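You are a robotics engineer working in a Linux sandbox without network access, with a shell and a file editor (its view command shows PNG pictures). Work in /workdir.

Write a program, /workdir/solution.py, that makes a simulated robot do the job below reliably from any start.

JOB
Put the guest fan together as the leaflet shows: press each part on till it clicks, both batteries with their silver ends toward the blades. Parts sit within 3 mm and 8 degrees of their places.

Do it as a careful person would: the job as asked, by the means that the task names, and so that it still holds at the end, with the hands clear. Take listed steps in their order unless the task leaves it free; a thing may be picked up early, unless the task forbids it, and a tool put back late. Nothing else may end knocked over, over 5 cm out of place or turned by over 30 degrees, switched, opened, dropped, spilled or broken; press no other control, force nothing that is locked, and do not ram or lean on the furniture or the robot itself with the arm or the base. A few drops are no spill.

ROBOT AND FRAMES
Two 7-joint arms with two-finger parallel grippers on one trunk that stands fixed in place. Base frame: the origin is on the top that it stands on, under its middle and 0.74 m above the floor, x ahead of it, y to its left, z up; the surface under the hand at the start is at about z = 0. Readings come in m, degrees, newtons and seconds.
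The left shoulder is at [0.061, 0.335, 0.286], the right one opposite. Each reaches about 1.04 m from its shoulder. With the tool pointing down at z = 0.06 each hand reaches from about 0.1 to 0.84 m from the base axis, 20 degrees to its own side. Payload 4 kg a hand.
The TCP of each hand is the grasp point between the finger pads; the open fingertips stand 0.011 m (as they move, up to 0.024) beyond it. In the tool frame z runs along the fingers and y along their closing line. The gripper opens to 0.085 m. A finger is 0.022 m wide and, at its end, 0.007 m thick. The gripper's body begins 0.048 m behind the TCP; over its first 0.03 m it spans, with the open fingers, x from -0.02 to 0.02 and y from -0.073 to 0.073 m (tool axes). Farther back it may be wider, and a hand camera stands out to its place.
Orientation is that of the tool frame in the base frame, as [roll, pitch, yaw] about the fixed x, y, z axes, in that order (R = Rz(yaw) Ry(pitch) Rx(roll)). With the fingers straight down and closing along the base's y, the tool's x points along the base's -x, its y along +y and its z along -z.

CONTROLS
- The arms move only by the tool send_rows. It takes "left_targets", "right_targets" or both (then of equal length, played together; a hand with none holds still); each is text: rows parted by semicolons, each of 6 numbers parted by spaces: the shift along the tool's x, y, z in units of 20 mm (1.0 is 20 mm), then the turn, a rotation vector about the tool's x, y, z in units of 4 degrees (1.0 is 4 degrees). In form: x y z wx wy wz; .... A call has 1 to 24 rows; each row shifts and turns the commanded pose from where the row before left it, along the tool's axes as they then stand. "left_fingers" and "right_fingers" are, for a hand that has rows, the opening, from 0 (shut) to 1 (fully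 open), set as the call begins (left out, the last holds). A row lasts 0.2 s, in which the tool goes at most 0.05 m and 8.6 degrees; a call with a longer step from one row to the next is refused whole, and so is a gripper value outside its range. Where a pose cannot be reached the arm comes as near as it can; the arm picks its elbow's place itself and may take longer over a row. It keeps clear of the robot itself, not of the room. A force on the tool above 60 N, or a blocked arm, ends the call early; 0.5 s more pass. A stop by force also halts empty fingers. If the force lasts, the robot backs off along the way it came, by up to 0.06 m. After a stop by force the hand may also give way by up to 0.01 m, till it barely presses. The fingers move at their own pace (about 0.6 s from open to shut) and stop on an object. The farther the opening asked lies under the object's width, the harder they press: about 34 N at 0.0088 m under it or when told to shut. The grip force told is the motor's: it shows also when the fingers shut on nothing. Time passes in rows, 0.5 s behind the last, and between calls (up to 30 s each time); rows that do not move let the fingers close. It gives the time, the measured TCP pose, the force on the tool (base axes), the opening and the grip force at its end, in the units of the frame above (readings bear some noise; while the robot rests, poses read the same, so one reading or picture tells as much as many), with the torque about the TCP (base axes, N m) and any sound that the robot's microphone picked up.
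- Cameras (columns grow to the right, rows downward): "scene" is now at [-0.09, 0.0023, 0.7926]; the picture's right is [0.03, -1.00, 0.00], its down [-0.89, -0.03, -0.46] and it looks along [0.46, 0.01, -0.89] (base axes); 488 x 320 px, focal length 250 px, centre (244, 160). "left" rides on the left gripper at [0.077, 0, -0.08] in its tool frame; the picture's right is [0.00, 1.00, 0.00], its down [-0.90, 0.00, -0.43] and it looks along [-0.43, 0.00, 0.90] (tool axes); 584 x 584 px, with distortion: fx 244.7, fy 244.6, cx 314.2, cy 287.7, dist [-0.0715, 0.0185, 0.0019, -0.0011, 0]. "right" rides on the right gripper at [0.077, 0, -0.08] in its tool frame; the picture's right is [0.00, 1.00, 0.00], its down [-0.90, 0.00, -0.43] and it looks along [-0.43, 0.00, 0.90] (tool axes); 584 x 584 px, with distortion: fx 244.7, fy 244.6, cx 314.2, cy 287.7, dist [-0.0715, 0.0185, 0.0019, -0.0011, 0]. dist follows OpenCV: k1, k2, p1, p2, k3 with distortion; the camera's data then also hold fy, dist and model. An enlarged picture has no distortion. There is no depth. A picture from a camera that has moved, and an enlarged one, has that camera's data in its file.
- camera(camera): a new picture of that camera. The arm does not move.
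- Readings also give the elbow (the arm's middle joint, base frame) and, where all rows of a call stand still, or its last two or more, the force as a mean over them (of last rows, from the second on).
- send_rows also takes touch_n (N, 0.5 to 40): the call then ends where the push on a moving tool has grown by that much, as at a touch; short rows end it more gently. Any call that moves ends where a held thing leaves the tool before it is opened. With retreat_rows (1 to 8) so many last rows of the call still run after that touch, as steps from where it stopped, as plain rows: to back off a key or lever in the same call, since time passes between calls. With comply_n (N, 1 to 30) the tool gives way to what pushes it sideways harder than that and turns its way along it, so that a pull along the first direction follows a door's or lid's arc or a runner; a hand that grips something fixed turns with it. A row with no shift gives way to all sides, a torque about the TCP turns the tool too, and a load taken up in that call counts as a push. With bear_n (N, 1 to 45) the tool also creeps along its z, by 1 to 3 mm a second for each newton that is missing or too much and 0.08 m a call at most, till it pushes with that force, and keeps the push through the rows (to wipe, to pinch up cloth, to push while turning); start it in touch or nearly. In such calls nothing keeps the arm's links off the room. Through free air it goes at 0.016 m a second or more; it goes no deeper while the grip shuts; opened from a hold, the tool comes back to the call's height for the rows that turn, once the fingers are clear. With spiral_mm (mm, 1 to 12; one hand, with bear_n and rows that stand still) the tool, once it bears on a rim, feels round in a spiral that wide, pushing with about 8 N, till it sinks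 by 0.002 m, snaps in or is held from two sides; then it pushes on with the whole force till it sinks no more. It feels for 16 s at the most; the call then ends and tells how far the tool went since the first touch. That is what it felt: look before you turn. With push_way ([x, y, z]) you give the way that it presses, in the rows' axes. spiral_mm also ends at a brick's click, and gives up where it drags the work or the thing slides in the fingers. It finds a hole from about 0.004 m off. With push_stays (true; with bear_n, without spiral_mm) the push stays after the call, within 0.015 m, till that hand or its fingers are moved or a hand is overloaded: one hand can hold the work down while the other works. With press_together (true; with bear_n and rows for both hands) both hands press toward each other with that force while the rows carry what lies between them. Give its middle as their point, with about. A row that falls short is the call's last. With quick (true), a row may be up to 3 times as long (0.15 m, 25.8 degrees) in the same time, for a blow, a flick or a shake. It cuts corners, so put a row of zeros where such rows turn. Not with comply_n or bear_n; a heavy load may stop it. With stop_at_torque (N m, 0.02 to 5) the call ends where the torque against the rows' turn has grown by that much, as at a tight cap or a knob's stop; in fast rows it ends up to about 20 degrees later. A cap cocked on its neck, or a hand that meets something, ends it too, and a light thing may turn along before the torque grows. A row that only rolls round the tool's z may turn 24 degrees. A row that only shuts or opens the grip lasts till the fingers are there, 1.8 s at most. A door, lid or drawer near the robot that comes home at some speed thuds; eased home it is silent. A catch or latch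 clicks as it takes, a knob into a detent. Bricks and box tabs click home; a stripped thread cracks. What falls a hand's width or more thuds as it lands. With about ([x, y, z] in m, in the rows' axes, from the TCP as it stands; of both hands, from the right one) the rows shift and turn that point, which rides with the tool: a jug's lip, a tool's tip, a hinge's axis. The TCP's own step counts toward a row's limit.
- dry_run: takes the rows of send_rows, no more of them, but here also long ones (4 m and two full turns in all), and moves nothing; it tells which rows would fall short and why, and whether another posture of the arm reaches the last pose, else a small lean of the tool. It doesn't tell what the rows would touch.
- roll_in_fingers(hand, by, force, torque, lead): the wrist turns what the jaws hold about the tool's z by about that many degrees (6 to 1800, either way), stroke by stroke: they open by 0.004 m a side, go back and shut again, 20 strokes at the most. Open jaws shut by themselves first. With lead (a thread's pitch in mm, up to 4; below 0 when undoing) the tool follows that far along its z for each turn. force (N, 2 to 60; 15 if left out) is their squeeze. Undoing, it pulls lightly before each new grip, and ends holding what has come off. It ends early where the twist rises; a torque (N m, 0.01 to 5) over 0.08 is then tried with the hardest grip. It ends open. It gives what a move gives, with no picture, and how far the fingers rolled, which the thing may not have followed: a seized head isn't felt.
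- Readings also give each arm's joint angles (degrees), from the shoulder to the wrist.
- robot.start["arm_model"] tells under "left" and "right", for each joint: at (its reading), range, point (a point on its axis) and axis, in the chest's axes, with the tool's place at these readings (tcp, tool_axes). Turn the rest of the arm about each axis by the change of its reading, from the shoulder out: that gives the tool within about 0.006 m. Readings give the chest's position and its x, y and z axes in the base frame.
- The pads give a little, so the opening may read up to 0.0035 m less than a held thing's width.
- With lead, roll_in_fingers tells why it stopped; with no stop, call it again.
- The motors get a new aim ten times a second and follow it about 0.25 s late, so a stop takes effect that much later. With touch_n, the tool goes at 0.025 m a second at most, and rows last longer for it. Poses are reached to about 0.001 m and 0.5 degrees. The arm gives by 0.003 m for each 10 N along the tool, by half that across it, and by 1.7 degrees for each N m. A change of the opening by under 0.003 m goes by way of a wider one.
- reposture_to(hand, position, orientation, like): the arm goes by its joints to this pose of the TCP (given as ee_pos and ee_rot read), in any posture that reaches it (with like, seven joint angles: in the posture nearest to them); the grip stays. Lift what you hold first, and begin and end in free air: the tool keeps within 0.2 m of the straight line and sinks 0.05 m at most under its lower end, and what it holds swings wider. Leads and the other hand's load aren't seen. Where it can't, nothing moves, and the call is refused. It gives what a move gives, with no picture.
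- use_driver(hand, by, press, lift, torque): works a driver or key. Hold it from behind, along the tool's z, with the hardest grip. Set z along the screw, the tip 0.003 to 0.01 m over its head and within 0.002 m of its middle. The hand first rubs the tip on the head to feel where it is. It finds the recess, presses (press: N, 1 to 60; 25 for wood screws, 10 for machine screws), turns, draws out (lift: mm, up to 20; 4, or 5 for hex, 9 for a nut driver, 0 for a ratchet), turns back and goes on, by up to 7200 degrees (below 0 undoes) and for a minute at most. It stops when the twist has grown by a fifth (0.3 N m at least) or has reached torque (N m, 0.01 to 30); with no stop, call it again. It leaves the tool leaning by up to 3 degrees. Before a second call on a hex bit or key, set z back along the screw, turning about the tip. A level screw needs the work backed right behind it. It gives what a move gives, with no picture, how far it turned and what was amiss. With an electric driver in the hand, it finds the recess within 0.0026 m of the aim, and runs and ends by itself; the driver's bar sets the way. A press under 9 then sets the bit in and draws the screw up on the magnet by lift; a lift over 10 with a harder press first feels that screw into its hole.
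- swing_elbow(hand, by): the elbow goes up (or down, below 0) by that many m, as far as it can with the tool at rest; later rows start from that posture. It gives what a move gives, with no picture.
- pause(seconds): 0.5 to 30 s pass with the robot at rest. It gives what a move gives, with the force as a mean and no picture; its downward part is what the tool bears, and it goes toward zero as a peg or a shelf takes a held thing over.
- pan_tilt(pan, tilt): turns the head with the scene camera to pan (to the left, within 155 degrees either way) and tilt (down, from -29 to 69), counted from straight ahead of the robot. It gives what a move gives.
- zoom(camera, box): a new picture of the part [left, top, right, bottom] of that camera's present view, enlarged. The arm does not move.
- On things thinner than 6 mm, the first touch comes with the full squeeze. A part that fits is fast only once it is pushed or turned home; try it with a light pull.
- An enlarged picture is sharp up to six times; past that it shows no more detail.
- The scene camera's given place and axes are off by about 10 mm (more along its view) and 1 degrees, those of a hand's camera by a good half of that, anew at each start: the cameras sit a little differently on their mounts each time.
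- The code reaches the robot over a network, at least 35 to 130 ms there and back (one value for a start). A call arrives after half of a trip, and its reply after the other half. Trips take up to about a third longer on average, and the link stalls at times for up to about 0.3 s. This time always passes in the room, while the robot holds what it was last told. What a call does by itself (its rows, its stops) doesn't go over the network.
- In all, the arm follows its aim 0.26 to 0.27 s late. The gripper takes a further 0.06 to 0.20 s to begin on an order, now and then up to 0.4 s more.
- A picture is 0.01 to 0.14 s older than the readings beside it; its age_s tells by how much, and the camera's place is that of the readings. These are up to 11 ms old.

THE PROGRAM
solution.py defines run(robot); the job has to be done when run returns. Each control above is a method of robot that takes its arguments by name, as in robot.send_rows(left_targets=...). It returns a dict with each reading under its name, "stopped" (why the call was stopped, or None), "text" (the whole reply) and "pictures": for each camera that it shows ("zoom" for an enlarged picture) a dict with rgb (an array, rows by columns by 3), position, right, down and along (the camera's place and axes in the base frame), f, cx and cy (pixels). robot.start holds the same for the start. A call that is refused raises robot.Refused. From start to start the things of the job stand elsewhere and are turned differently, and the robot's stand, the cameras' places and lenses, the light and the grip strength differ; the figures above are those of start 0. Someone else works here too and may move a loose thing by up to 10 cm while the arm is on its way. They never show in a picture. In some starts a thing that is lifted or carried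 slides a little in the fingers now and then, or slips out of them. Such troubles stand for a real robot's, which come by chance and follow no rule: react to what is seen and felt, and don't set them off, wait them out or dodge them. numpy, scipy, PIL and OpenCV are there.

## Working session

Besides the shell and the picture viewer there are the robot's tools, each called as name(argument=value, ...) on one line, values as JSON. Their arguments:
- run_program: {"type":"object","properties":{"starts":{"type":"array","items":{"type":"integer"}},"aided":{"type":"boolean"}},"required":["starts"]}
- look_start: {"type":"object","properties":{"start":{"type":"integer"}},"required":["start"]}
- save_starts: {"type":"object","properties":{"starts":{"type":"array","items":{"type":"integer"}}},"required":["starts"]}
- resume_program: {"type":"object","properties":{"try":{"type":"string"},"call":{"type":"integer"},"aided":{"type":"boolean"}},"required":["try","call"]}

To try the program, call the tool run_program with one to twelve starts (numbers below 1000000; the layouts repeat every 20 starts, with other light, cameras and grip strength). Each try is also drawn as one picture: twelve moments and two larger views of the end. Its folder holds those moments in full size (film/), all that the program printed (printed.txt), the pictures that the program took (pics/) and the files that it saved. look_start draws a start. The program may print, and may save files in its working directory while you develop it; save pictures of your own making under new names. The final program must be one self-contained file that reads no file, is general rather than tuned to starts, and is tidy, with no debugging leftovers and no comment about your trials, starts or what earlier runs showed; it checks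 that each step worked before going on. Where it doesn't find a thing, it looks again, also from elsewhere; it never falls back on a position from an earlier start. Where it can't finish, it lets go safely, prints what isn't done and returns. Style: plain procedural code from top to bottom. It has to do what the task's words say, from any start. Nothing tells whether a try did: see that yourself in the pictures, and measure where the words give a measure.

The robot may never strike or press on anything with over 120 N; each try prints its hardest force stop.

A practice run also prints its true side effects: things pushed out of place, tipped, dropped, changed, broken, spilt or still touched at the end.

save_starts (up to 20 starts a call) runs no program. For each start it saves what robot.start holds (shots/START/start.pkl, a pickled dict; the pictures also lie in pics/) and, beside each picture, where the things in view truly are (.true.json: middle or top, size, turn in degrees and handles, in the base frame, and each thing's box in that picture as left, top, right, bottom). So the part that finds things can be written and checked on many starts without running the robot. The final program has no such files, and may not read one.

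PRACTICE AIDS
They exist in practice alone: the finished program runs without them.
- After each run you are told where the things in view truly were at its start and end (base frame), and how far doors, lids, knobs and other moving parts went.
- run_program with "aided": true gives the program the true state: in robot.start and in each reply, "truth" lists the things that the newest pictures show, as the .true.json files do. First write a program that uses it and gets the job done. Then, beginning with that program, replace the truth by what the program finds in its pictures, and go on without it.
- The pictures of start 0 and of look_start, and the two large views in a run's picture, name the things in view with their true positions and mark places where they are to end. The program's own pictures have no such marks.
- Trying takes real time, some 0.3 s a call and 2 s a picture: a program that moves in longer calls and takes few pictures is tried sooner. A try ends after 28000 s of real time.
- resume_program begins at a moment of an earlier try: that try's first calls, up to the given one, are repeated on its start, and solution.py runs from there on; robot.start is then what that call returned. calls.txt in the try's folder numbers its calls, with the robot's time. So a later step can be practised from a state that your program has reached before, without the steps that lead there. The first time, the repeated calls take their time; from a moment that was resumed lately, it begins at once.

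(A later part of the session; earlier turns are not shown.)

```bash
cd /workdir/src && cat p3a.py p3c.py
```

```text
# ---------------------------------------------------------------- finding things on the table

def from_above(pictures, xs, ys):
    """Pictures from one place, joined into one that looks straight down on this part of the table, a pixel to a millimetre."""
    eye = pictures[0]["position"]
    x, y = np.meshgrid(np.arange(xs[1], xs[0], -0.001), np.arange(ys[1], ys[0], -0.001), indexing="ij")
    points = np.stack([x, y, np.zeros_like(x)], -1)
    rgb, depth = np.zeros(points.shape, np.uint8), np.zeros(x.shape, np.float32)
    for picture in pictures:
        pixels = project(picture, points).astype(np.float32)
        inside = np.minimum(pixels, np.array(picture["rgb"].shape[1::-1], np.float32) - 1 - pixels).min(2)
        rgb[inside > depth] = cv2.remap(picture["rgb"], pixels, None, cv2.INTER_LINEAR)[inside > depth]
        depth = np.maximum(depth, inside)
    for frame, solids in pictures[0].get("in_front", []):
        coarse = points[::4, ::4]
        hidden = behind(placed(inverse(frame), eye), placed(inverse(frame), coarse.reshape(-1, 3)), solids).reshape(coarse.shape[:2])
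        rgb[cv2.resize(hidden.astype(np.uint8), x.shape[::-1]) > 0] = 0
    view = dict(rgb=rgb, f=1000 * eye[2], cx=1000 * (ys[1] - eye[1]), cy=1000 * (xs[1] - eye[0]), in_front=pictures[0].get("in_front", []))
    return with_pose(view, eye, np.array([[0, -1.0, 0], [-1.0, 0, 0], [0, 0, -1.0]]))


def disc(radius):
    return cv2.getStructuringElement(cv2.MORPH_ELLIPSE, (2 * radius + 1, 2 * radius + 1))


def paint_out(picture, mask, points, margin=2):
    """Clear the part of a mask that these points span in the picture."""
    hull = cv2.convexHull(np.round(project(picture, points)).astype(np.int32))
    cv2.fillConvexPoly(mask, hull, 0)
    cv2.polylines(mask, [hull], True, 0, 2 * margin + 1)


def colour_masks(picture):
    """Where the picture has the colours of the fan's parts and of the trays, judged against the table's."""
    shade = np.log(cv2.GaussianBlur(picture["rgb"].astype(np.float32), (0, 0), 0.8) + 3)
    tones = np.stack([shade[..., 0] - shade[..., 1], shade[..., 2] - shade[..., 1], shade[..., 1]], -1)
    valid = cv2.erode((picture["rgb"].max(2) > 0).astype(np.uint8), disc(3))
    sample = tones[valid > 0][::23]
    red, blue, light = np.moveaxis(tones - np.median(sample[sample[:, 2] > np.percentile(sample[:, 2], 45)], axis=0), -1, 0)
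    lit = light > -1.6
    masks = dict(teal=lit & (red < -0.35), orange=lit & (red > 0.5) & (blue < -0.3), blue=(light > -2) & (blue > 0.55) & (red < -0.1),
                 beige=(blue < np.interp(light, [0.0, 0.2], [-0.1, -0.045])) & (abs(red - 0.02) < 0.075) & (light > -0.3),
                 dark=(blue > 0.06) & (light < -0.25))
    masks = {name: mask.astype(np.uint8) for name, mask in masks.items()}
    return dict(masks, blue=cv2.morphologyEx(masks["blue"], cv2.MORPH_CLOSE, disc(3)), free=valid, light=light)


def peaks(picture, values, least, apart, count, height):
    """The places, at this height, of the highest values."""
    values, places = values.astype(np.float32), []
    for _ in range(count):
        _, top, _, pixel = cv2.minMaxLoc(values)
        if top < least:
            break
        places.append(ray_to_plane(picture, pixel, height) * [1, 1, 0])
        cv2.circle(values, pixel, apart, -1e3, -1)
    return places


def share(mask, radius):
    """For each pixel, how much of a disc round it the mask fills."""
    return cv2.filter2D(mask.astype(np.float32), -1, disc(radius) / disc(radius).sum(), borderType=cv2.BORDER_CONSTANT)


def sampled(picture, values, points):
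    column, row = np.round(project(picture, points)).astype(int).T
    return values[np.clip(row, 0, values.shape[0] - 1), np.clip(column, 0, values.shape[1] - 1)]


def best_heading(picture, mask, place, points, turns):
    """The turn at which these points, set at that place, lie most on the mask."""
    scores = [sampled(picture, mask, placed((place, turn("z", angle)), points)).mean() for angle in turns]
    return turns[int(np.argmax(np.convolve(np.tile(scores, 3), np.hanning(7), "same")[len(turns):2 * len(turns)]))]


def fitted(picture, model, place, yaw, reach, turns=(0,)):
    """How well a shape agrees with a picture from above near this place, and its pose there."""
    pose = search(picture, model, (place + floor_at(place) * UP, turn("z", yaw)), reach, turns, 0.001)[1]
    found, agreement = refine([picture], model, pose, [0.005, 0.005, 0.008, 0, 0, 3 * (len(turns) > 1)])
    return agreement[0], (ray_to_plane(picture, project(picture, found[0]), pose[0][2]), found[1])


def floor_at(place):
    trays = [thing["pose"] for thing in state["things"] if thing["kind"] == "tray"]
    return TRAY_FLOOR * any((abs(placed(inverse(tray), place)[:2]) < TRAY_HALF).all() for tray in trays)


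def silver_end_first(picture, pose):
    """A battery's pose with its x pointing from the silver end to the blue one."""
    rgb = np.log(picture["rgb"] + 5.0)
    ends = [placed(pose, [[side * x, y, 0.013] for x in (0.015, 0.018, 0.021) for y in (-0.002, 0, 0.002)]) for side in (1, -1)]
    ahead, back = (np.median(sampled(picture, rgb[..., 2] - rgb[..., 0], end)) for end in ends)
    return pose if ahead > back else spun(pose, 180)


def find_leaflet(picture):
    pose = (np.array([0.52, 0.0, 0.0]), np.eye(3))
    for reach, turns, size in ((0.2, range(-12, 13, 3), 0.005), (0.03, range(-4, 5), 0.002)):
        score, pose = search(picture, LEAFLET_SHAPE, pose, reach, turns, size)
    return score, pose


def find_trays(picture, masks):
    found = []
    for place in peaks(picture, cv2.blur((masks["dark"] & masks["free"]).astype(np.float32), (201, 201)), 0.4, 260, 3, 0.0):
        pose = search(picture, TRAY_SHAPE, (place, np.eye(3)), 0.07, range(-90, 90, 3), 0.005)[1]
        found.append(search(picture, TRAY_SHAPE, pose, 0.01, np.arange(-3, 3.1, 0.5), 0.002))
    return found


def find_fan(picture, masks):
    """The likely poses of the fan's body with what is on it by now, each with its agreement."""
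    spine = np.array([[x, y, 0.015] for x in np.arange(0.06, 0.195, 0.005) for y in (-0.011, 0, 0.011)])
    mask = (masks["beige"] | masks["blue"] | masks["teal"]) & masks["free"]
    found = []
    for place in peaks(picture, share(mask, 54), 0.25, 70, 5, 0.02):
        yaw = best_heading(picture, mask, place, spine, range(0, 360, 3))
        found.append(fitted(picture, fan_shape(state["step"]), place, yaw, 0.03, range(-12, 13, 2)))
    return found


def find_parts(picture, masks, kind):
    """The likely poses of a loose part of this kind, each with its agreement."""
    model, free = SHAPES[kind], masks["free"]
    if kind == "rotor":
        return [fitted(picture, model, place, 0, 0.015, range(0, 72, 4)) for place in peaks(picture, share(masks["teal"] & free, 44), 0.2, 70, 2, 0.008)]
    if kind == "switch cap":
        spots = share(masks["orange"] & free, 7) - share(masks["orange"], 16)
        return [fitted(picture, model, place, 0, 0.006) for place in peaks(picture, spots, 0.3, 15, 3, 0.012)]
    if kind == "guard":
        return [fitted(picture, model, place, 0, 0.025) for place in peaks(picture, share(masks["beige"] & free, 56), 0.35, 70, 3, 0.02)]
    if kind == "cover":
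        core = cv2.erode(masks["beige"] & free, disc(9))
        line = np.array([[x, 0, 0.02] for x in np.arange(-0.05, 0.051, 0.004)])
        return [fitted(picture, COVER_FROM_AFAR, place, best_heading(picture, core, place, line, range(0, 180, 3)), 0.025, range(-8, 9, 2))
                for place in peaks(picture, cv2.GaussianBlur(core.astype(np.float32), (0, 0), 25), 0.04, 60, 3, 0.02)]
    if kind == "battery":
        found, line = [], np.array([[x, y, 0.012] for x in np.arange(-0.018, 0.019, 0.002) for y in (-0.003, 0, 0.003)])
        for place in peaks(picture, cv2.GaussianBlur((masks["blue"] & free).astype(np.float32), (0, 0), 8), 0.3, 24, 4, 0.012):
            yaw = best_heading(picture, masks["blue"], place, line, range(0, 180, 3))
            found += [fitted(picture, model, place - 0.0075 * towards(way), way, 0.006, range(-9, 10, 3)) for way in (yaw, yaw + 180)]
        return found
    fine = resampled(picture, np.zeros(3), 0.001)
    rim = np.zeros(free.shape, np.float32)
    for angle in range(0, 180, 15):
        way = towards(angle).astype(np.float32)
        strength = cv2.dilate(edge_strength(fine, fine["tensor"], way), disc(2))
        for side in (1, -1):
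            rim += np.roll(strength, np.round(side * 12 * way[:2]).astype(int), (1, 0)) / 24
    return [fitted(picture, model, place, 0, 0.008) for place in peaks(picture, rim * (share(free, 12) > 0.7), 0.4, 18, 8, 0.012)]


def likeness(picture, masks, kind, pose):
    """From 0 to 1: how well the colours at this pose suit a part of this kind."""
    if kind == "battery":
        xs = np.arange(-0.023, 0.024, 0.002)
        blue = np.mean(sampled(picture, masks["blue"], placed(pose, [[x, 0, 0.012] for x in xs])) == (xs > -0.01))
        shine = sampled(picture, masks["light"], placed(pose, circle(0.0045, 0.012) - [0.018, 0, 0])).std()
        return blue * np.interp(shine, [0.1, 0.25], [0.75, 1.0])
    if kind in ("rotor cap", "motor"):
        top = placed(pose, np.r_[circle(0.003, 0), circle(0.006, 0)] + {"rotor cap": 0.011, "motor": 0.018}[kind] * UP)
        light = sampled(picture, masks["light"], top)
        white = np.median(light) > 0.1 and light.std() < 0.045
        return 1.0 if white == (kind == "rotor cap") else 0.7
    return 1.0


def doubts(kind, pose):
    """How often a closer look has found no such part at this place."""
    return sum(kind == other and np.linalg.norm((pose[0] - place)[:2]) < 0.02 for other, place in state["mistaken"])


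def missing(kind):
    """How many parts of this kind are neither fitted nor found."""
    return [step[0] for step in STEPS[state["step"]:]].count(kind) - [thing["kind"] for thing in state["things"]].count(kind)


def find_loose(picture, masks, kinds):
    """Add those missing parts of these kinds that the picture shows to the things on the table."""
    bare = masks["free"].copy()
    paint_out(picture, bare, placed(state["body"], lathe((0.052, 0), (0.056, 0.035))))
    paint_out(picture, bare, placed(state["body"], block(0.05, 0.197, -0.015, 0.015, 0, 0.02)))
    for thing in state["things"]:
        if thing["kind"] != "tray":
            paint_out(picture, bare, placed(thing["pose"], SHAPES[thing["kind"]]["points"]))
    for kind, least in (("guard", 0.45), ("cover", 0.52), ("rotor", 0.5), ("battery", 0.5), ("switch cap", 0.45), ("rotor cap", 0.55), ("motor", 0.6)):
        if kind not in kinds or not missing(kind):
            continue
        fits = find_parts(picture, masks if kind in ("rotor", "battery", "switch cap") else dict(masks, free=bare), kind)
        fits = [(score * likeness(picture, masks, kind, pose) - 0.12 * doubts(kind, pose), pose) for score, pose in fits]
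        log_found(kind, fits)
        for score, pose in sorted(fits, key=lambda fit: -fit[0]):
            taken = [thing["pose"] for thing in state["things"] if thing["kind"] == kind]
            taken += [seat_of(step) for step in range(state["step"]) if STEPS[step][0] == kind]
            apart = all((abs(placed(inverse(other), pose[0])[:2]) > [0.035, 0.009]).any() for other in taken)
            if score > least and apart and missing(kind):
                state["things"].append(dict(kind=kind, pose=pose))
                paint_out(picture, bare, placed(pose, SHAPES[kind]["points"]))


def find_all(picture):
    """Find the leaflet, the trays, the fan and the loose parts in a picture of the whole table."""
    masks = colour_masks(picture)
    score, leaflet = find_leaflet(picture)
    state["leaflet"], state["things"] = leaflet if score > 0.6 else None, []
    if score > 0.6:
        paint_out(picture, masks["free"], placed(leaflet, LEAFLET_CORNERS), 8)
    state["things"] = [dict(kind="tray", pose=pose) for score, pose in find_trays(picture, masks) if score > 0.63]
    fits = [(score - 0.08 * doubts("body", pose), pose) for score, pose in find_fan(picture, masks)]
    log_found("body", fits)
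    score, state["body"] = max(fits, key=lambda fit: fit[0], default=(0, None))
    if score < 0.4:
        raise Trouble("the fan's body is nowhere to be seen")
    find_loose(picture, masks, PARTS)


# ---------------------------------------------------------------- measuring from close by

def tilt_of(pose):
    return float(np.degrees(np.arccos(np.clip(pose[1][2, 2], -1, 1))))


def look(hand, kind, pose, margin):
    picture = close_up(hand, placed(pose, SHAPES[kind]["points"][::7]), margin)
    log("part", picture, kind=kind, guess=pose, hand=hand, margin=margin)
    return picture


def measure_part(kind, guess, picture):
    """A loose part's pose near the guess. It may stand on the table or on a tray, or lean on a rim."""
    model, swing = SHAPES[kind], {"rotor": 5, "battery": 8, "cover": 4}.get(kind, 0)
    fits = []
    for height in (0.0, TRAY_FLOOR):
        start = (ray_to_plane(picture, project(picture, guess[0]), height), turn("z", heading(guess[1][:, 0])))
        (agreement,), pose = locate([picture], model, start, 0.028, swing, [0.002, 0.002, 0.0003, 0, 0, swing / 2])
        fits.append((agreement - 10 * abs(height - guess[0][2]), pose))
    agreement, level = max(fits, key=lambda fit: fit[0])
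    for axis in {"cover": "xy", "rotor": "xy", "guard": "xy", "battery": "y"}.get(kind, ""):
        for angle in (-8, 8):
            start = (np.r_[level[0][:2], 0.007], level[1] @ turn(axis, angle))
            (agreement,), pose = locate([picture], model, start, 0.006, swing / 3, leeway(kind))
            fits.append((agreement - 0.03 - (tilt_of(pose) < 2.5), pose))
    agreement, pose = max(fits, key=lambda fit: fit[0])
    log_fit(kind, [agreement], pose)
    if agreement < 0.4:
        state["mistaken"].append((kind, guess[0]))
        raise Trouble("the %s is not where it was" % kind)
    if kind == "battery" and silver_end_first(picture, pose)[1][:, 0] @ pose[1][:, 0] < 0:
        raise Trouble("the battery lies the other way round")
    return pose


def leeway(kind):
    """How far off the first guess of a leaning part's pose may be."""
    return [0.002, 0.002, 0.003, 4 * (kind != "battery"), 4, 2 * (kind != "guard")]


def confirm_part(kind, guess, pictures):
    """A loose part's exact pose from two pictures, the second taken from just over it."""
    model, fits = SHAPES[kind], []
    for height in (0.0, TRAY_FLOOR):
        start = (ray_to_plane(pictures[0], project(pictures[0], guess[0]), height), turn("z", heading(guess[1][:, 0])))
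        pose, agreement = refine(pictures, model, start, [0.002, 0.002, 0.0003, 0, 0, kind in ("rotor", "battery", "cover")])
        fits.append((sum(agreement) - 20 * abs(height - guess[0][2]), agreement, pose))
    if tilt_of(guess) > 1:
        pose, agreement = refine(pictures, model, guess, leeway(kind))
        fits.append((sum(agreement) - 0.05, agreement, pose))
    _, agreement, pose = max(fits, key=lambda fit: fit[0])
    log_fit(kind, agreement, pose)
    if agreement[-1] < 0.28:
        raise Trouble("the %s is no longer where it was" % kind)
    return pose


def held_model_pose(tool):
    """Where the held part's shape lies with the tool at this pose."""
    return spun(chain(tool, state["held"]["in_hand"]), -state["held"]["spin"])


def past_held(picture):
    """The picture with the held part among the things that stand in the way."""
    if state["held"]:
        picture["in_front"].append((held_model_pose(picture["tool"]), SHAPES[state["held"]["kind"]]["planes"]))
    return picture


def viewpoint(hand, tool):
    """A pose near this one, and turned like it, from which the hand's camera sees the most of the fan."""
    model, choices = fan_shape(state["step"]), []
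    seat = np.array([STEPS[state["step"]][1], 0, 0])
    camera_side = unit(tool[1][:, 0] * [1, 1, 0])
    for back in (0.0, 0.04, 0.08, 0.12):
        for across in (0.0, 0.05, -0.05, 0.09, -0.09):
            pose = (tool[0] - back * camera_side + across * np.cross(UP, camera_side), tool[1])
            seen = contour(past_held(hand_view(hand, pose)), model, state["body"])[0]
            choices.append((np.exp(-np.linalg.norm(seen - seat, axis=1) / 0.15).sum(), strain(hand, pose) + 8 * np.hypot(back, across), pose))
    most = max(choice[0] for choice in choices) + 1
    return min(choices, key=lambda choice: choice[1] - 15 * choice[0] / most)[2]


def measure_body(hand, tool):
    """Look at the fan from near this pose of the hand and find just where it lies."""
    travel(hand, viewpoint(hand, tool), rest=2)
    model = fan_shape(state["step"])
    picture = past_held(close_up(hand, placed(state["body"], model["points"][::20]), 0.02))
    log("body", picture, hand=hand)
    agreement, pose = locate([picture], model, state["body"], 0.03, 5, [0.002, 0.002, 0, 0, 0, 1])
    log_fit("body", agreement, pose)
    if agreement[0] < 0.33:
        state["mistaken"].append(("body", state["body"][0]))
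        raise Trouble("the fan is not where it was")
    state["body"] = pose


def check_held(hand):
    """Make sure that the part still sits in the fingers as it did, and measure just how."""
    held = state["held"]
    kind, model = held["kind"], SHAPES[held["kind"]]
    if not holding(hand):
        raise Trouble("the %s is no longer held" % kind)
    picture = close_up(hand, placed(held_model_pose(measured(hand)), model["points"][::7]), 0.01)
    tool = picture["tool"]
    expected, pads = spun(chain(tool, held["as_gripped"]), -held["spin"]), (placed(tool, [0, 0, 0.018]), tool[1])
    log("held", picture, kind=kind, guess=expected, hand=hand)
    freedom = [0.002, 0.001, 0.0005, 0.5, 2, 1.5 * (kind == "rotor")]
    starts = [expected] + [search(picture, model, expected, reach)[1] for reach in (0.002, 0.012)]
    fits = [refine([picture], model, start, freedom, pads) for start in starts]
    pose, (agreement,) = max(fits, key=lambda fit: fit[1][0] - 10 * np.linalg.norm(fit[0][0] - expected[0]))
    log_held(kind, agreement, pose, expected, tool)
    if agreement < 0.3 or np.linalg.norm(pose[0] - expected[0]) > 0.003:
        raise Trouble("the %s has slid in the fingers" % kind)
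    held["in_hand"] = chain(inverse(tool), spun(pose, held["spin"]))
```

```bash
cd /workdir/src && cat p3b.py p3d.py
```

```text
# ---------------------------------------------------------------- calibrating the hands' cameras

def red_crosses(picture, expected):
    """The pixels of the two red crosses in the battery bay, or None."""
    rgb = cv2.GaussianBlur(picture["rgb"].astype(np.float32), (0, 0), 0.8) + 2
    redness = np.log(rgb[..., 0] / rgb[..., 1])
    count, labels, stats, middles = cv2.connectedComponentsWithStats((redness - np.median(redness) > 0.5).astype(np.uint8))
    scale = picture["f"] / ((expected.mean(0) - picture["position"]) @ picture["along"])
    spots = []
    for i in range(1, count):
        red, green, blue = np.median(rgb[labels == i], axis=0)
        if 0.5 < stats[i, cv2.CC_STAT_AREA] / scale ** 2 / 28e-6 < 1.7 and blue > 0.6 * green:
            spots.append(middles[i])
    span = np.diff(project(picture, expected), axis=0)[0]
    pairs = [(np.linalg.norm(b - a - span), np.array([a, b])) for a in spots for b in spots]
    miss, pair = min(pairs, key=lambda pair: pair[0], default=(np.inf, None))
    return pair if miss < 0.25 * np.linalg.norm(span) else None


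def calibrate(hand):
    """Find how the hand's camera really sits, from views of the red crosses from several sides."""
    crosses = placed(state["body"], CROSSES)
    optical_axis = unit(np.array([-0.43, 0, 0.9]))
    views = []
    # turn from the easiest yaw, lean, where the crosses lie across and up the picture, distance
    for spin, lean, across, up, distance in [(0, 10, 0, 0, 0.24), (0, 10, 0.06, 0.04, 0.19), (0, 10, -0.06, 0.04, 0.19),
                                             (70, 20, 0, 0.02, 0.19), (70, 5, 0.03, 0, 0.24), (0, 22, 0, 0.06, 0.23),
                                             (-70, 5, -0.03, 0, 0.24), (-70, 20, 0, 0.02, 0.19)]:
        choices = []
        for give in (0, 20, -20, 40, -40):
            for bow in (0, -10, 10):
                R = tool_axes(heading(crosses.mean(0) - SHOULDER[hand]) + 180 + spin + give, lean + bow)
                pose = (crosses.mean(0) - R @ (np.array([0.077 + up, across, -0.08]) + distance * optical_axis), R)
                choices.append((strain(hand, pose) + abs(give) / 20 + abs(bow) / 10, pose))
        cost, pose = min(choices, key=lambda choice: choice[0])
        if cost > 8:
            continue
        travel(hand, raised(pose, max(0.0, 0.095 - pose[0][2])), opening=FULL_OPENING, rest=1)
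        picture = close_up(hand, crosses, 0.02 if views else 0.045)
        pixels = red_crosses(picture, crosses)
        log("cal", picture, hand=hand, pixels=pixels)
        if pixels is not None:
            if not views:
                crosses = np.array([ray_to_plane(picture, pixel, CROSSES[0, 2]) for pixel in pixels])
            views.append((picture, pixels))
    if len(views) < 5:
        state["mistaken"].append(("body", state["body"][0]))
        raise Trouble("the %s hand does not see the marks on the fan" % hand)

    def misses(x):
        body = (np.array([x[6], x[7], 0.0]), turn("z", np.degrees(x[8])))
        seen = [(project(corrected(picture, x), placed(body, CROSSES)) - pixels) / picture["f"] * 0.2 for picture, pixels in views]
        return np.r_[np.ravel(seen) / 0.0001, x[:3] / 0.007, x[3:6] / 0.012]

    yaw = heading(crosses[1] - crosses[0])
    head = crosses[0] - turn("z", yaw) @ CROSSES[0]
    solved = least_squares(misses, np.r_[np.zeros(6), head[:2], np.radians(yaw)], x_scale=1e-3, loss="soft_l1")
    if len(views) < 8 or np.sort(abs(solved.fun))[-3] > 3: note("cal", hand, len(views), (solved.x[:6] * 1e3).round(1), "res", np.sort(abs(solved.fun[:-6]))[[len(views) * 2, -3, -1]].round(1))
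    if np.sort(abs(solved.fun))[-3] > 5:
        raise Trouble("the views of the %s hand do not agree" % hand)
    state["mounts"][hand] = solved.x[:6]
    state["body"] = (np.array([solved.x[6], solved.x[7], 0.0]), turn("z", np.degrees(solved.x[8])))


# ---------------------------------------------------------------- surveying the table

def patch_from_above(camera, view, xs, ys):
    """A part of the table seen from above, joined from an enlarged picture for each cell of this grid."""
    cells = [block(x0 - 0.015, x1 + 0.015, y0 - 0.015, y1 + 0.015, 0, 0.01) for x0, x1 in zip(xs, xs[1:]) for y0, y1 in zip(ys, ys[1:])]
    tiles = [enlarge(camera, view, cell) for cell in cells]
    if camera in HANDS:
        tiles = [on_hand(camera, tile) for tile in tiles]
    picture = from_above(tiles, (xs[0] - 0.02, xs[-1] + 0.02), (ys[0] - 0.02, ys[-1] + 0.02))
    log("top", picture)
    return picture


def pose_over(point, distance):
    """The hand and its easiest pose for having this point before its camera."""
    choices = []
    for hand in HANDS:
        for spin in range(-90, 91, 30):
            for lean in (0, 12, 25):
                R = tool_axes(heading(point - SHOULDER[hand]) + 180 + spin, lean)
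                camera = chain((np.zeros(3), R), camera_in_tool(hand))
                pose = (point - camera[0] - distance * camera[1][:, 2], R)
                choices.append((strain(hand, pose) + abs(spin) / 60 + (25 - lean) / 25 + np.linalg.norm(point - SHOULDER[hand]), hand, pose))
    return min(choices, key=lambda choice: choice[0])[1:]


def survey():
    """Find all that lies on the table with the scene camera, and correct that by a hand's look at the fan."""
    for hand in HANDS:
        park(hand)
    call("pan_tilt", pan=0, tilt=62)
    view = call("camera", camera="scene")["pictures"]["scene"]
    find_all(patch_from_above("scene", view, np.linspace(0.04, 0.65, 4), np.linspace(-0.62, 0.62, 5)))
    from_afar = state["body"]
    if len(state["mounts"]) == len(HANDS):
        measure_body(*pose_over(placed(from_afar, [0.07, 0, 0]), 0.24))
    for hand in HANDS:
        if hand not in state["mounts"]:
            calibrate(hand)
    error = chain(state["body"], inverse(from_afar))
    for thing in state["things"]:
        thing["pose"] = chain(error, thing["pose"])
    if state["leaflet"] is not None:
        state["leaflet"] = chain(error, state["leaflet"])
    log_survey()


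def look_round(kind):
    """Look for a part with the hands' cameras, patch by patch, first where it was last."""
    patches = [np.array([x, y, 0.0]) for x in (0.2, 0.43) for y in (-0.36, 0.0, 0.36)]
    for middle in sorted(patches, key=lambda patch: np.linalg.norm(patch - state["last_place"])):
        if any(thing["kind"] == kind for thing in state["things"]):
            return
        hand, pose = pose_over(middle, 0.33)
        travel(hand, pose, opening=FULL_OPENING, rest=2)
        xs, ys = (middle[axis] + np.array([-0.19, 0, 0.19]) for axis in (0, 1))
        picture = patch_from_above(hand, hand_view(hand, measured(hand)), xs, ys)
        masks = colour_masks(picture)
        if state["leaflet"] is not None:
            paint_out(picture, masks["free"], placed(state["leaflet"], LEAFLET_CORNERS * [0.6, 1, 0.6]), 8)
        find_loose(picture, masks, [kind])
```

```bash
cd /workdir/src && cat p4.py
```

```text
# ---------------------------------------------------------------- choosing grips

def obstacles(but=None):
    """Points along the upper edges of all that stands on the table."""
    things = [thing for thing in state["things"] if thing is not but]
    points = [placed(thing["pose"], FOOTPRINTS[thing["kind"]]) for thing in things]
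    body = FOOTPRINTS["body"] + [0, 0, 0.012 * (state["step"] > 3)]
    return np.concatenate(points + [placed(state["body"], body)])


def finger_gap(pose, grip, points):
    """How near the open fingers come to these points."""
    x, y, z = placed(inverse(pose), points).T
    above = fingertip(grip["opening"]) - z
    outer = grip["opening"] / 2 + np.interp(above, [0.002, 0.006, 0.02, 0.07], [0.007, 0.012, 0.014, 0.05])
    return float(np.maximum(np.maximum(abs(x) - FINGER_HALF_WIDTH, abs(y) - outer), -above).min(initial=1.0))


def make_grip(kind, yaw, lean, shift, slack, width=None):
    """A way to hold a part: the tool's pose in the part's frame, and the opening to come down with."""
    part = PARTS[kind]
    width = width or part["width"]
    R = tool_axes(yaw, lean)
    low_corner = FINGER_HALF_WIDTH * abs(R[2, 0]) - shift * R[2, 0]
    tips = max(part["tip"], part["least"] + low_corner) * UP + shift * R[:, 0]
    cost = (lean / 20) ** 2 + (abs(shift) / 0.004) ** 2 * (kind != "switch cap") + (0.014 - slack) / 0.006
    return dict(pose=(tips - fingertip(width) * R[:, 2], R), width=width, opening=width + slack, cost=cost,
                name=(kind, yaw, lean, shift, width))


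def grips_for(kind):
    leans = {"cover": (-12, 0, 12, 25, 38), "battery": (-10, 0, 10)}.get(kind, (-15, -8, 0, 8, 15, 22))
    shifts = {"switch cap": (-0.0042, 0.0042, 0.006), "cover": (0,), "battery": (-0.002, 0, 0.002)}.get(kind, (-0.003, 0, 0.003))
    return [make_grip(kind, yaw, lean, shift, slack) for yaw in ((0, 180) if kind == "battery" else (0,))
            for lean in leans for shift in shifts for slack in (0.012, 0.005)]


def spare_grips_for(kind):
    """Grips that do for moving a part to a better place, though not for fitting it."""
    if kind == "battery":
        return [make_grip(kind, yaw, lean, shift, 0.012, width=0.051)
                for yaw in (90, -90) for lean in (-15, 0, 15, 25) for shift in (-0.005, 0, 0.005)]
    if kind == "cover":
        return [make_grip(kind, 0, lean, shift, 0.008) for lean in (-10, 0, 10) for shift in (-0.02, 0.02)]
    return []


def slot_height(grip, spin):
    """How far above its seat the switch cap is when the fingers are about to meet the guard or the cover."""
    edges = np.array([[-0.0087, 0, 0.0222], [-0.011, 0, 0.0254], [0.009, 0, 0.018]])
    pose = chain((np.zeros(3), turn("z", spin)), grip["pose"])
    for height in np.arange(0.005, 0.03, 0.0005):
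        if finger_gap(raised(pose, height), grip, edges) > 0.001:
            break
    return height


def failures(hand, tool):
    """How often this hand has failed in about this pose during the present step."""
    return sum(hand == other and np.linalg.norm(tool[0] - bad[0]) < 0.03 and np.trace(tool[1].T @ bad[1]) > 2.85
               for other, bad in state["failed"])


def easiest_spin(hand, pose, grip, spins, points=None):
    """The cost and the turn with which the hand best holds a part at this pose."""
    choices = []
    for spin in spins:
        tool = chain(spun(pose, spin), grip["pose"])
        cost = max(strain(hand, tool), strain(hand, raised(tool, 0.065)))
        if points is not None and cost < 30:
            cost += min(12.0, (max(0.0, 0.004 - finger_gap(tool, grip, points)) / 0.0016) ** 2)
            cost += 6 * failures(hand, tool)
        choices.append((cost, spin))
    return min(choices)


def easiest_seating(hand, grip, step):
    kind = STEPS[step][0]
    if kind != "switch cap":
        return easiest_spin(hand, seat_of(step), grip, PARTS[kind]["spins"])
    return min((easiest_spin(hand, seat_of(step), grip, [spin])[0] + (slot_height(grip, spin) / 0.008) ** 3, spin)
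               for spin in (0, 180))


def near(points, position, distance):
    return points[np.linalg.norm(points[:, :2] - position[:2], axis=1) < distance]


def best_pick(thing, grips, step=None):
    """The cost, hand, grip and turn for picking a thing up; with a step, for fitting it too."""
    points = near(obstacles(but=thing), thing["pose"][0], 0.075)
    choices = []
    for hand in HANDS:
        for grip in grips:
            cost, spin = easiest_spin(hand, thing["pose"], grip, PARTS[thing["kind"]]["spins"], points)
            if step is not None and cost < 30:
                cost += easiest_seating(hand, grip, step)[0]
            choices.append((cost + grip["cost"] + 0.4 * state["parked"][hand], hand, grip, spin))
    return min(choices, key=lambda choice: choice[0])


def free_spots(kind, close_to, but=None):
    """Places on the bare table or on a tray with room for this part, the nearest and most central first."""
    points = obstacles(but)
    room = np.linalg.norm(FOOTPRINTS[kind][:, :2], axis=1).max() + 0.022
    spots = []
    for x in np.arange(0.16, 0.47, 0.02):
        for y in np.arange(-0.36, 0.37, 0.02):
            spot = np.array([x, y, 0.0])
            inside = [thing for thing in state["things"] if thing["kind"] in ("guard", "rotor") and thing is not but]
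            covered = any(np.linalg.norm((pose[0] - spot)[:2]) < 0.06 for pose in [state["body"]] + [t["pose"] for t in inside])
            by_leaflet = state["leaflet"] is not None and placed(inverse(state["leaflet"]), spot)[0] > -room - 0.03
            if not covered and not by_leaflet and not len(near(points, spot, room)):
                spots.append(spot + floor_at(spot) * UP)
    return sorted(spots, key=lambda spot: np.linalg.norm((spot - close_to)[:2]) + 3 * max(0.0, abs(spot[1]) - 0.16))


def best_stopover(hand, kind, grip, step, close_to):
    """A pose to set the held part down at, from which it is easy to fit."""
    choices = []
    for spot in free_spots(kind, close_to)[:40:8]:
        for spin in range(0, 360, 30):
            pose = (spot, turn("z", spin))
            cost = easiest_spin(hand, pose, grip, [0])[0] + 5 * np.linalg.norm(spot - close_to)
            if len(PARTS[kind]["spins"]) < 3 and cost < 10:
                upright = [g for g in grips_for(kind) if g["cost"] < 0.4]
                cost += best_pick(dict(kind=kind, pose=pose), upright, step)[0]
            choices.append((cost, pose))
    if not choices:
        raise Trouble("there is no room to set the %s down" % kind)
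    return min(choices, key=lambda choice: choice[0])[1]


# ---------------------------------------------------------------- handling parts

def holding(hand):
    held = state["held"]
    return held is not None and reading(hand, "finger_force") > 8 and \
        -0.004 < reading(hand, "gripper_width") - held["grip"]["width"] < 0.003


def tool_for(part_pose):
    """The tool's pose that has the held part at this pose."""
    return chain(part_pose, inverse(state["held"]["in_hand"]))


def held_pose(hand):
    return chain(measured(hand), state["held"]["in_hand"])


def push(hand):
    return reading(hand, "wrist_force")[2]


def pick_up(hand, thing, grip, spin):
    kind = thing["kind"]
    tool = chain(spun(thing["pose"], spin), grip["pose"])
    state["last_place"] = thing["pose"][0]
    travel(hand, raised(tool, 0.085), opening=grip["opening"], rest=2)
    pictures = [look(hand, kind, thing["pose"], 0.025)]
    pose = measure_part(kind, thing["pose"], pictures[0])
    clear = PARTS[kind]["height"] - PARTS[kind]["tip"] + 0.008
    move(hand, [raised(chain(spun(pose, spin), grip["pose"]), clear)], step=0.02, rest=2)
    pictures.append(look(hand, kind, pose, 0.006))
    thing["pose"] = confirm_part(kind, pose, pictures)
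    pose = spun(thing["pose"], spin)
    tool = chain(pose, grip["pose"])
    state["failed"].append((hand, tool))
    move(hand, [raised(tool, clear)], step=0.01)
    if follow(hand, [tool], step=0.003, touch_n=4) and measured(hand)[0][2] > tool[0][2] + 0.0015:
        raise Trouble("a finger came down on something beside the %s" % kind)
    settle(hand, tool, within=0.0005, tries=4)
    set_fingers(hand, 0.0)
    found, nominal = chain(inverse(measured(hand)), pose), inverse(grip["pose"])
    lean = np.degrees(Rotation.from_matrix(found[1] @ nominal[1].T).as_rotvec()[1])
    in_hand = (found[0] * [1, 0, 1], turn("y", lean) @ nominal[1])
    state["held"] = dict(kind=kind, step=state["step"], hand=hand, grip=grip, spin=spin, came_from=pose, in_hand=in_hand, as_gripped=in_hand)
    state["things"] = [other for other in state["things"] if other is not thing]
    if not holding(hand):
        raise Trouble("the fingers did not get hold of the %s" % kind)
    state["failed"].pop()
    move(hand, [raised(state["aim"][hand], CARRY_HEIGHT - pose[0][2])], step=0.012, rest=2)
    check_held(hand)


def carry(hand, part_pose):
    """Bring the held part over this pose."""
    lift_to(hand, measured(hand)[0][2] + CARRY_HEIGHT - held_pose(hand)[0][2] - 0.002)
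    travel(hand, tool_for(raised(part_pose, CARRY_HEIGHT - part_pose[0][2])))
    if not holding(hand):
        raise Trouble("the %s is no longer held" % state["held"]["kind"])


def let_go(hand):
    """Take the load off the fingers, open them a little and draw them up."""
    if push(hand) > 3:
        follow(hand, [raised(state["aim"][hand], min(0.008, (push(hand) - 2) / 3000))])
    set_fingers(hand, state["held"]["grip"]["width"] + 0.008)
    state["held"] = None
    move(hand, [raised(state["aim"][hand], 0.025)], step=0.008)
    lift_to(hand, 0.11)


def set_down(hand, pose):
    """Stand the held part on the table or on a tray. Returns whether the place was free."""
    kind = state["held"]["kind"]
    carry(hand, pose)
    follow(hand, [tool_for(raised(pose, 0.012))], step=0.005, touch_n=3) or \
        follow(hand, [tool_for(raised(pose, -0.007))], step=0.0015, touch_n=3)
    landed = held_pose(hand)
    if landed[0][2] > pose[0][2] + 0.0065:
        return False
    let_go(hand)
    state["things"].append(dict(kind=kind, pose=(np.r_[landed[0][:2], floor_at(landed[0])], turn("z", heading(landed[1][:, 0])))))
    return True


def line_up(hand, step, spin, height):
    """Bring the held part this high over its seat, looking at the fan and at the part on the way."""
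    lift_to(hand, measured(hand)[0][2] + CARRY_HEIGHT - held_pose(hand)[0][2] - 0.002)
    measure_body(hand, tool_for(raised(spun(seat_of(step), spin), CARRY_HEIGHT - STEPS[step][2])))
    seat = spun(seat_of(step), spin)
    state["last_place"] = seat[0]
    carry(hand, seat)
    move(hand, [tool_for(raised(seat, height))], step=0.005, touch_n=5, rest=2)
    check_held(hand)
    move(hand, [tool_for(raised(seat, height))], step=0.005)
    settle(hand, tool_for(raised(seat, height)))
    return seat


def press(hand, above_seat):
    """Push down till it clicks. above_seat() tells how far the part still has to go. Returns whether it clicked."""
    follow(hand, [raised(state["aim"][hand], -above_seat() - 0.001)], step=0.001, touch_n=9)
    for _ in range(30):
        trace(hand, above_seat())
        if clicked() and push(hand) > 6 or push(hand) > (28 if above_seat() < 0.008 else 14) or above_seat() < -0.005:
            break
        follow(hand, [raised(state["aim"][hand], -0.001)], rest=1)
    return clicked()


def press_on(hand, step):
    """Press the held part home and let go of it."""
    kind, _, seat_height = STEPS[step]
    for _ in range(3):
        spin = easiest_seating(hand, state["held"]["grip"], step)[1]
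        seat = line_up(hand, step, spin, PARTS[kind]["entry"] + 0.005 - seat_height)
        if press(hand, lambda: held_pose(hand)[0][2] - seat[0][2]):
            let_go(hand)
            return
        move(hand, [raised(state["aim"][hand], 0.025)], step=0.005)
    raise Trouble("the %s does not click" % kind)


def set_on_stem(hand, step):
    """The fingers do not fit between guard and cover, so the switch cap is first set loosely on its stem."""
    grip = state["held"]["grip"]
    spin = easiest_seating(hand, grip, step)[1]
    seat = line_up(hand, step, spin, slot_height(grip, spin) + 0.007)
    lowest = tool_for(raised(seat, slot_height(grip, wrap(heading(seat[1][:, 0]) - heading(state["body"][1][:, 0])))))
    follow(hand, [lowest], step=0.001, touch_n=2.5)
    lowest = raised(lowest, max(0.0, measured(hand)[0][2] - lowest[0][2]))
    if settle(hand, lowest, within=0.00035, tries=14) > 0.001:
        raise Trouble("the switch cap does not come over its stem")
    let_go(hand)


def best_poke(step):
    """The cost, the hand and its pose relative to the seat for pressing the switch cap with a corner of the shut fingers."""
    choices = []
    for yaw, lean, along in ((180, 36, -0.0003), (180, 31, -0.0016), (0, -33, -0.001), (0, 51, 0.0006)):
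        for roll in (-15, 0, 15):
            R = turn("x", roll) @ tool_axes(yaw, lean)
            corner = R @ [-np.sign(lean) * FINGER_HALF_WIDTH, 0, fingertip(0.0)]
            touch = (np.array([along, 0, PARTS["switch cap"]["height"]]) - corner, R)
            tool = chain(seat_of(step), touch)
            for hand in HANDS:
                cost = max(strain(hand, tool), strain(hand, raised(tool, 0.07))) + 0.4 * state["parked"][hand]
                choices.append((cost + abs(roll) / 8 + (lean < 0) + 200 * abs(along) + 6 * failures(hand, tool), hand, touch))
    return min(choices, key=lambda choice: choice[0])


def poke_home(step):
    """Press the switch cap home where it stands on its stem."""
    cost, hand, touch = best_poke(step)
    note("poke", round(cost, 1), hand, touch[1][:, 2].round(2))
    state["failed"].append((hand, chain(seat_of(step), touch)))
    for shift in (0.0, 0.0008, -0.0008):
        set_fingers(hand, 0.0)
        measure_body(hand, raised(chain(seat_of(step), touch), 0.07))
        move(hand, [raised(chain(seat_of(step), touch), 0.07)])
        move(hand, [raised(chain(seat_of(step), touch), 0.016)], step=0.005, touch_n=5)
        tool = chain(seat_of(step), (touch[0] + [shift, 0, 0], touch[1]))
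        move(hand, [raised(tool, 0.012)], step=0.005)
        settle(hand, raised(tool, 0.012))
        home = press(hand, lambda: measured(hand)[0][2] - tool[0][2])
        move(hand, [raised(state["aim"][hand], 0.025)], step=0.008)
        move(hand, [raised(tool, 0.07)], step=0.02)
        if home:
            return
    raise Trouble("the switch cap does not click")


def fit_part(step, just_surveyed):
    """One try at a step of the leaflet. It ends with a click, or with the part moved to a better place."""
    kind = STEPS[step][0]
    if not any(thing["kind"] == kind for thing in state["things"]) and not just_surveyed:
        survey()
    look_round(kind)
    candidates = [thing for thing in state["things"] if thing["kind"] == kind]
    if not candidates:
        raise Trouble("the %s is nowhere to be seen" % kind)
    if kind == "switch cap" and any(np.linalg.norm((thing["pose"][0] - seat_of(step)[0])[:2]) < 0.009 for thing in candidates):
        poke_home(step)
        return
    picks = [(best_pick(thing, grips_for(kind), step), thing) for thing in candidates]
    (cost, hand, grip, spin), thing = min(picks, key=lambda pick: pick[0][0])
    if cost > 4: note("plan", kind, round(cost, 1), hand, grip["name"][1:4], spin)
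    if cost > 8:
        spare = best_pick(thing, grips_for(kind) + spare_grips_for(kind))
        if spare[0] + 5 < cost:
            _, hand, grip, spin = spare
            note("relay", round(spare[0], 1), hand, grip["name"][1:], spin)
            pick_up(hand, thing, grip, spin)
            if not set_down(hand, best_stopover(hand, kind, grip, step, thing["pose"][0])):
                raise Trouble("the place for the %s is not free" % kind)
            return
    if cost > 40:
        state["mistaken"].append((kind, thing["pose"][0]))
        raise Trouble("the %s is out of reach" % kind)
    pick_up(hand, thing, grip, spin)
    if kind == "switch cap":
        set_on_stem(hand, step)
        if not clicked():
            poke_home(step)
    else:
        press_on(hand, step)


def make_safe():
    """Set down what is held, open the hands and take them up."""
    held = state["held"]
    if held and held["step"] == state["step"] and holding(held["hand"]):
        hand, kind = held["hand"], held["kind"]
        spots = free_spots(kind, held["came_from"][0])
        for pose in [held["came_from"]] + [(spot, held["came_from"][1]) for spot in spots[:30:10]]:
            if set_down(hand, pose):
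                break
    if state["held"]:
        let_go(state["held"]["hand"])
    for hand in HANDS:
        if state["aim"][hand][0][2] < 0.08:
            follow(hand, [raised(state["aim"][hand], 0.012)], step=0.005)
            set_fingers(hand, reading(hand, "gripper_width") + 0.012 * (reading(hand, "gripper_width") > 0.005))
        park(hand)


def run(robot):
    state.update(robot=robot, reading=robot.start, heard=[], parked=dict.fromkeys(HANDS, False), leaflet=None, body=None,
                 things=[], held=None, failed=[], mistaken=[], last_place=np.zeros(3), step=0, mounts={})
    state["aim"] = {hand: measured(hand) for hand in HANDS}
    lost_track, tries = True, 0
    while state["step"] < len(STEPS) and tries < 10:
        tries += 1
        try:
            if lost_track:
                make_safe()
                survey()
            fit_part(state["step"], lost_track)
            lost_track = False
        except (Trouble, robot.Refused) as trouble:
            print("Trying again:", trouble)
            lost_track = True
        if clicked():
            state.update(step=state["step"] + 1, heard=[], failed=[], mistaken=[])
            tries = 0
    for _ in range(3):
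        try:
            make_safe()
            break
        except (Trouble, robot.Refused) as trouble:
            print("While taking the hands away:", trouble)
    missing = [kind for kind, _, _ in STEPS[state["step"]:]]
    print("Not fitted: " + ", ".join(missing) if missing else "The fan is put together.")
```

```bash
cd /workdir && cat src/dev.py src/dev2.py tpart.py lg.py; ls runs | tail -12; ls runs/027_start80
```

```text
import pickle
LOG = []
def note(*a):
    print("  %.0f" % state["reading"]["t"], *a)
def log(tag, picture, **more):
    rec = {k: v for k, v in picture.items() if k not in ("rgb", "cache")}
    rec.update(png=cv2.imencode(".png", picture["rgb"][:, :, ::-1])[1], tag=tag, t=state["reading"]["t"], step=state["step"],
               truth=state.get("truth"), body=state["body"], **more)
    if state["held"]: rec["held"] = dict(state["held"])
    with open("log%03d_%s.pkl" % (len(LOG), tag), "wb") as f: pickle.dump(rec, f)
    LOG.append(tag)
_call = call
def call(control, **arguments):
    reply = _call(control, **arguments)
    if "truth" in reply and control in ("camera", "zoom"): state["truth"] = reply["truth"]
    if "left_elbow" in reply:
        for h in HANDS:
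            e = reply[h + "_elbow"]
            if (e[2] < 0.3 or abs(e[1]) > 0.5) and not state.get("warned" + h) == state["step"]:
                state["warned" + h] = state["step"]; note("ELBOW", h, e, round(wrist_twist(h, measured(h))))
    for l in reply["text"].splitlines():
        if l.startswith("heard") and l.strip() != "heard: snap": note(l, reply["text"].count("heard"))
    return reply


NAMES = {"fan motor": "motor", "five-blade rotor": "rotor", "rotor cap": "rotor cap", "fan guard": "guard", "blue battery": "battery",
         "battery cover": "cover", "switch cap": "switch cap", "fan body": "body"}
DIARY = open("diary.txt", "w")
def diary(*a):
    print("%.0f" % state["reading"]["t"], state["step"], *a, file=DIARY, flush=True)
def truth_near(kind, p):
    out = []
    for t in state.get("truth") or []:
        if NAMES.get(t["name"]) != kind: continue
        u = towards(t["yaw"]); q = np.r_[t["centre"][:2], t["foot_top_z"][0]] - {"body": 0.0725, "rotor": 0.003}.get(kind, 0) * u
        out.append((np.linalg.norm(q - p), q, t))
    return min(out, key=lambda o: o[0])[1:] if out else (None, None)
def versus(kind, pose, axes=np.eye(3)):
    q, t = truth_near(kind, pose[0])
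    return "" if t is None else "T%s yaw%.0f tilt%d" % ((axes.T @ (q - pose[0]) * 1e3).round(1), wrap(t["yaw"] - heading(pose[1][:, 0])), t["tilt"])
def log_found(kind, fits):
    diary("found", kind, [(round(a, 2), (q[0][:2] * 1e3).round().astype(int).tolist()) for a, q in sorted(fits, key=lambda f: -f[0])[:4]])
def log_fit(kind, agreement, pose):
    diary("fit", kind, np.round(agreement, 2), (pose[0] * 1e3).round(1), "yaw%.1f tilt%.1f" % (heading(pose[1][:, 0]), tilt_of(pose)), versus(kind, pose, pose[1] if kind == "body" else np.eye(3)))
def log_held(kind, agreement, pose, expected, tool):
    d = lambda q: np.r_[tool[1].T @ (q[0] - expected[0]) * 1e3, np.degrees(Rotation.from_matrix(tool[1].T @ q[1] @ expected[1].T @ tool[1]).as_rotvec())[1]].round(1)
    diary("held", kind, "%.2f" % agreement, d(pose), versus(kind, expected, tool[1]), "w%.1f" % (reading(state["held"]["hand"], "gripper_width") * 1e3))
def log_survey():
    diary("survey", (state["body"][0] * 1e3).round(), [(t["kind"], (t["pose"][0] * 1e3).round().astype(int).tolist()) for t in state["things"]])
_note, _print, _press = note, print, press
def note(*a):
    diary(*a)
def print(*a, **k):
    if "file" not in k: diary(*a); a = ("%.0f/%d" % (state["reading"]["t"], state["step"]),) + a
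    _print(*a, **k)
TRACE = []
def trace(hand, h):
    f = state["body"][1].T @ reading(hand, "wrist_force")
    TRACE.append("%.1f:%.0f,%.0f,%.0f%s" % (h * 1e3, *f, "*" * clicked()))
def press(hand, above_seat):
    TRACE.clear(); r = _press(hand, above_seat); diary("pressed", r, hand, " ".join(TRACE)); return r
np.set_printoptions(suppress=True)
from tv import *
import tv
rng=np.random.default_rng(int(sys.argv[1]))
P=[r if 'in_front' in r else fingers(r) for r in logs('part',[os.path.basename(d) for d in sorted(glob.glob('runs/'+sys.argv[2]))])];res=[]
def log_fit(kind,ag,pose): res.append((ag[-1],pose))
tv.log_fit=log_fit;state['mistaken']=[]
out={}
for a,b in zip(P,P[1:]):
    if not(a['kind']==b['kind'] and a['margin']>0.01 and b['margin']<0.01): continue
    k=a['kind'];t=truth_of(a,k,a['guess'][0]);tb=truth_of(b,k,b['guess'][0])
    if not t: continue
    g=a['guess'];res.clear();t0=time.time()
    try:
        p=measure_part(k,g,a);p2=confirm_part(k,p,[a,b])
        d1,d2=(p[0]-t['pose'][0])*1e3,(p2[0]-t['pose'][0])*1e3
        s='%d/%d %.1f/%.1f'%(res[0][0]*100,res[1][0]*100,np.hypot(*d1[:2]),np.hypot(*d2[:2]))+(' z%.1f'%d2[2])*bool(abs(d2[2])>1)+(' tilt %.0f/%d'%(tilt_of(p2),t['tilt']) if tilt_of(p2)>0 or t['tilt']>2 else '')
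    except Trouble as e: s='FAIL %s %s moved %d'%([round(r[0],2) for r in res],a['file'][9:23],np.linalg.norm(tb['pose'][0]-t['pose'][0])*1e3 if tb else -1)
    out.setdefault(k,[]).append(s)
for k in out: print(k,' | '.join(out[k]))
import pickle,glob,cv2,sys,numpy as np
def load(f):
    r=pickle.load(open(f,'rb'));r['rgb']=cv2.imdecode(r['png'],1)[:,:,::-1].copy();r['file']=f;return r
def sheet(ims,n,sc,out='m.png',labels=None):
    ims=[cv2.resize(i[:,:,::-1],None,fx=sc,fy=sc,interpolation=cv2.INTER_AREA) for i in ims]
    H=max(i.shape[0] for i in ims);W=max(i.shape[1] for i in ims)
    M=np.zeros((H*((len(ims)+n-1)//n),W*n,3),np.uint8)
    for k,i in enumerate(ims):
        if labels: cv2.putText(i,labels[k],(3,12),0,0.42,(0,255,255),1)
        M[k//n*H:k//n*H+i.shape[0],k%n*W:k%n*W+i.shape[1]]=i
    cv2.imwrite(out,M)
if __name__=='__main__':
    run,t0,t1,n,sc=sys.argv[1],float(sys.argv[2]),float(sys.argv[3]),int(sys.argv[4]),float(sys.argv[5])
    R=[load(f) for f in sorted(glob.glob('runs/%s/log*.pkl'%run))];R=[r for r in R if t0<=r['t']<=t1 and r['tag']!='tile']
    sheet([r['rgb'] for r in R],n,sc,labels=['%s %.0f'%(r['file'].split('/')[-1][3:-4],r['t']) for r in R])
023_start76
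023_start77
023_start78
024_start40
025_start80
026_start81
026_start83
026_start84
026_start86
026_start88
026_start90
027_start80
calls.txt
film
film.png
pics
printed.txt
solution.py
```

View /workdir/start0/pics/000_scene.png

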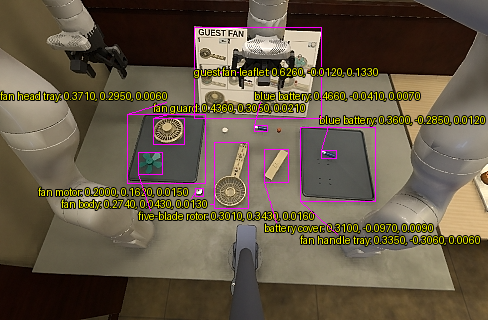

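```bash
cd /workdir && cat runs/027_start80/printed.txt | head -30; wc -l runs/027_start80/solution.py; ls runs/026_start81 | head -20; cat tv.py; du -sh runs; df -h . | tail -1
```

```text
in 0 [ 29 -22  62] [ 28  38 -40  91  27  61  38]
20 [ 32 -31  62] [  7  39 -51 101  17  44  52]
36 [ 36 -38  57] [ -8  48 -62 106  12  34  64]
51 [ 41 -45  49] [-18  62 -70 109  11  29  74]
rest [ 41 -45  49] [-18  62 -70 109  11  29  74]
swung [ 30 -23  62] [ 23  37   2 111 -67  59 142]
None [ 0.0001  0.     -0.0004]
down [ 33 -22  59] [ 23  44   2 112 -72  56 150]
up [ 30 -23  62] [ 23  37   2 111 -67  59 141]
0 [ 15 -11  64] [ 68  33  26  92 -17  58  75]
outw 0 [ 24 -18  64] [ 43  34 -14  90   9  58 -67]
20 [ 16 -16  65] [ 62  29  -2 102  28  46 -91]
36 [  9 -11  65] [  85   31   16  108   43   42 -112]
51 [ 2 -7 61] [  99   39   26  112   56   44 -132]
rest [ 2 -7 62] [  99   39   26  112   56   44 -132]
swung [ 5 -7 62] [  92   37   16  112   61   49 -136]
None [ 0.0007  0.0006 -0.0006]
down [ 5 -3 59] [  93   44   17  113   64   45 -144]
up [ 5 -7 62] [  92   37   16  112   61   49 -136]
0 [ 23 -18  64] [ 43  33 -13  91   9  57 -67]
332 runs/027_start80/solution.py
calls.txt
diary.txt
film
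film.png
log000_top.pkl
log001_cal.pkl
log002_cal.pkl
log003_cal.pkl
log004_cal.pkl
log005_cal.pkl
log006_cal.pkl
log007_cal.pkl
log008_cal.pkl
log009_cal.pkl
log010_cal.pkl
log011_cal.pkl
log012_cal.pkl
log013_cal.pkl
log014_cal.pkl
log015_cal.pkl
import glob,sys,time
from lg import load,sheet
import os
src=''.join(open('src/%s.py'%n).read() for n in ('p1','p2','p3','p3a','p3c') if os.path.exists('src/%s.py'%n))
exec(compile(src,'src','exec'))
_a=open('src/aid.py').read()
exec(_a[_a.index('NAMES ='):_a.index('def floor_at')])
np.set_printoptions(precision=2,suppress=True,linewidth=200)
RUNS=['017_start42']+['022_start%d'%s for s in (40,45,47,49,51,52)]
def logs(tag,runs=RUNS):
    return [load(f) for r in runs for f in sorted(glob.glob('runs/%s/log*_%s.pkl'%(r,tag)))]
def truth_of(r,kind,near):
    L=[t for t in true_things(r['truth'] or []) if t['kind']==kind]
    return min(L,key=lambda t:np.linalg.norm(t['pose'][0]-near)) if L else None
def overlay(r,model,pose,col=(255,255,0),im=None,gain=1.6):
    if im is None: im=np.clip(r["rgb"].astype(float)*gain,0,255).astype(np.uint8)
    for p in contour(r,model,pose)[1]: cv2.circle(im,tuple(np.round(p*4).astype(int)),4,col,-1,cv2.LINE_AA,2)
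    return im
def fingers(r):
    r['in_front']=[(r['tool'],finger_planes(r['opening']))]
    return r
def rectify(r,pose,x0,x1,y0,y1,z,s=8,gain=1.5,grid=10):
    X,Y=np.meshgrid(np.arange(x0,x1,1/s),np.arange(y1,y0,-1/s))
    px=project(r,placed(pose,np.stack([X,Y,X*0+z],-1).reshape(-1,3)/1000)).reshape(X.shape+(2,)).astype(np.float32)
    im=np.clip(cv2.remap(r['rgb'],px[...,0],px[...,1],cv2.INTER_CUBIC).astype(float)*gain,0,255).astype(np.uint8)
    if grid:
        for x in np.arange(np.ceil(x0/grid)*grid,x1,grid):
            for y in np.arange(np.ceil(y0/grid)*grid,y1,grid): cv2.circle(im,(int((x-x0)*s),int((y1-y)*s)),1,(255,0,255),-1)
            cv2.putText(im,'%d'%x,(int((x-x0)*s)-6,im.shape[0]-3),0,.35,(255,0,255),1)
    return im
1.2G	runs
/dev/vda        252G  2.7G   79G   4% /
```

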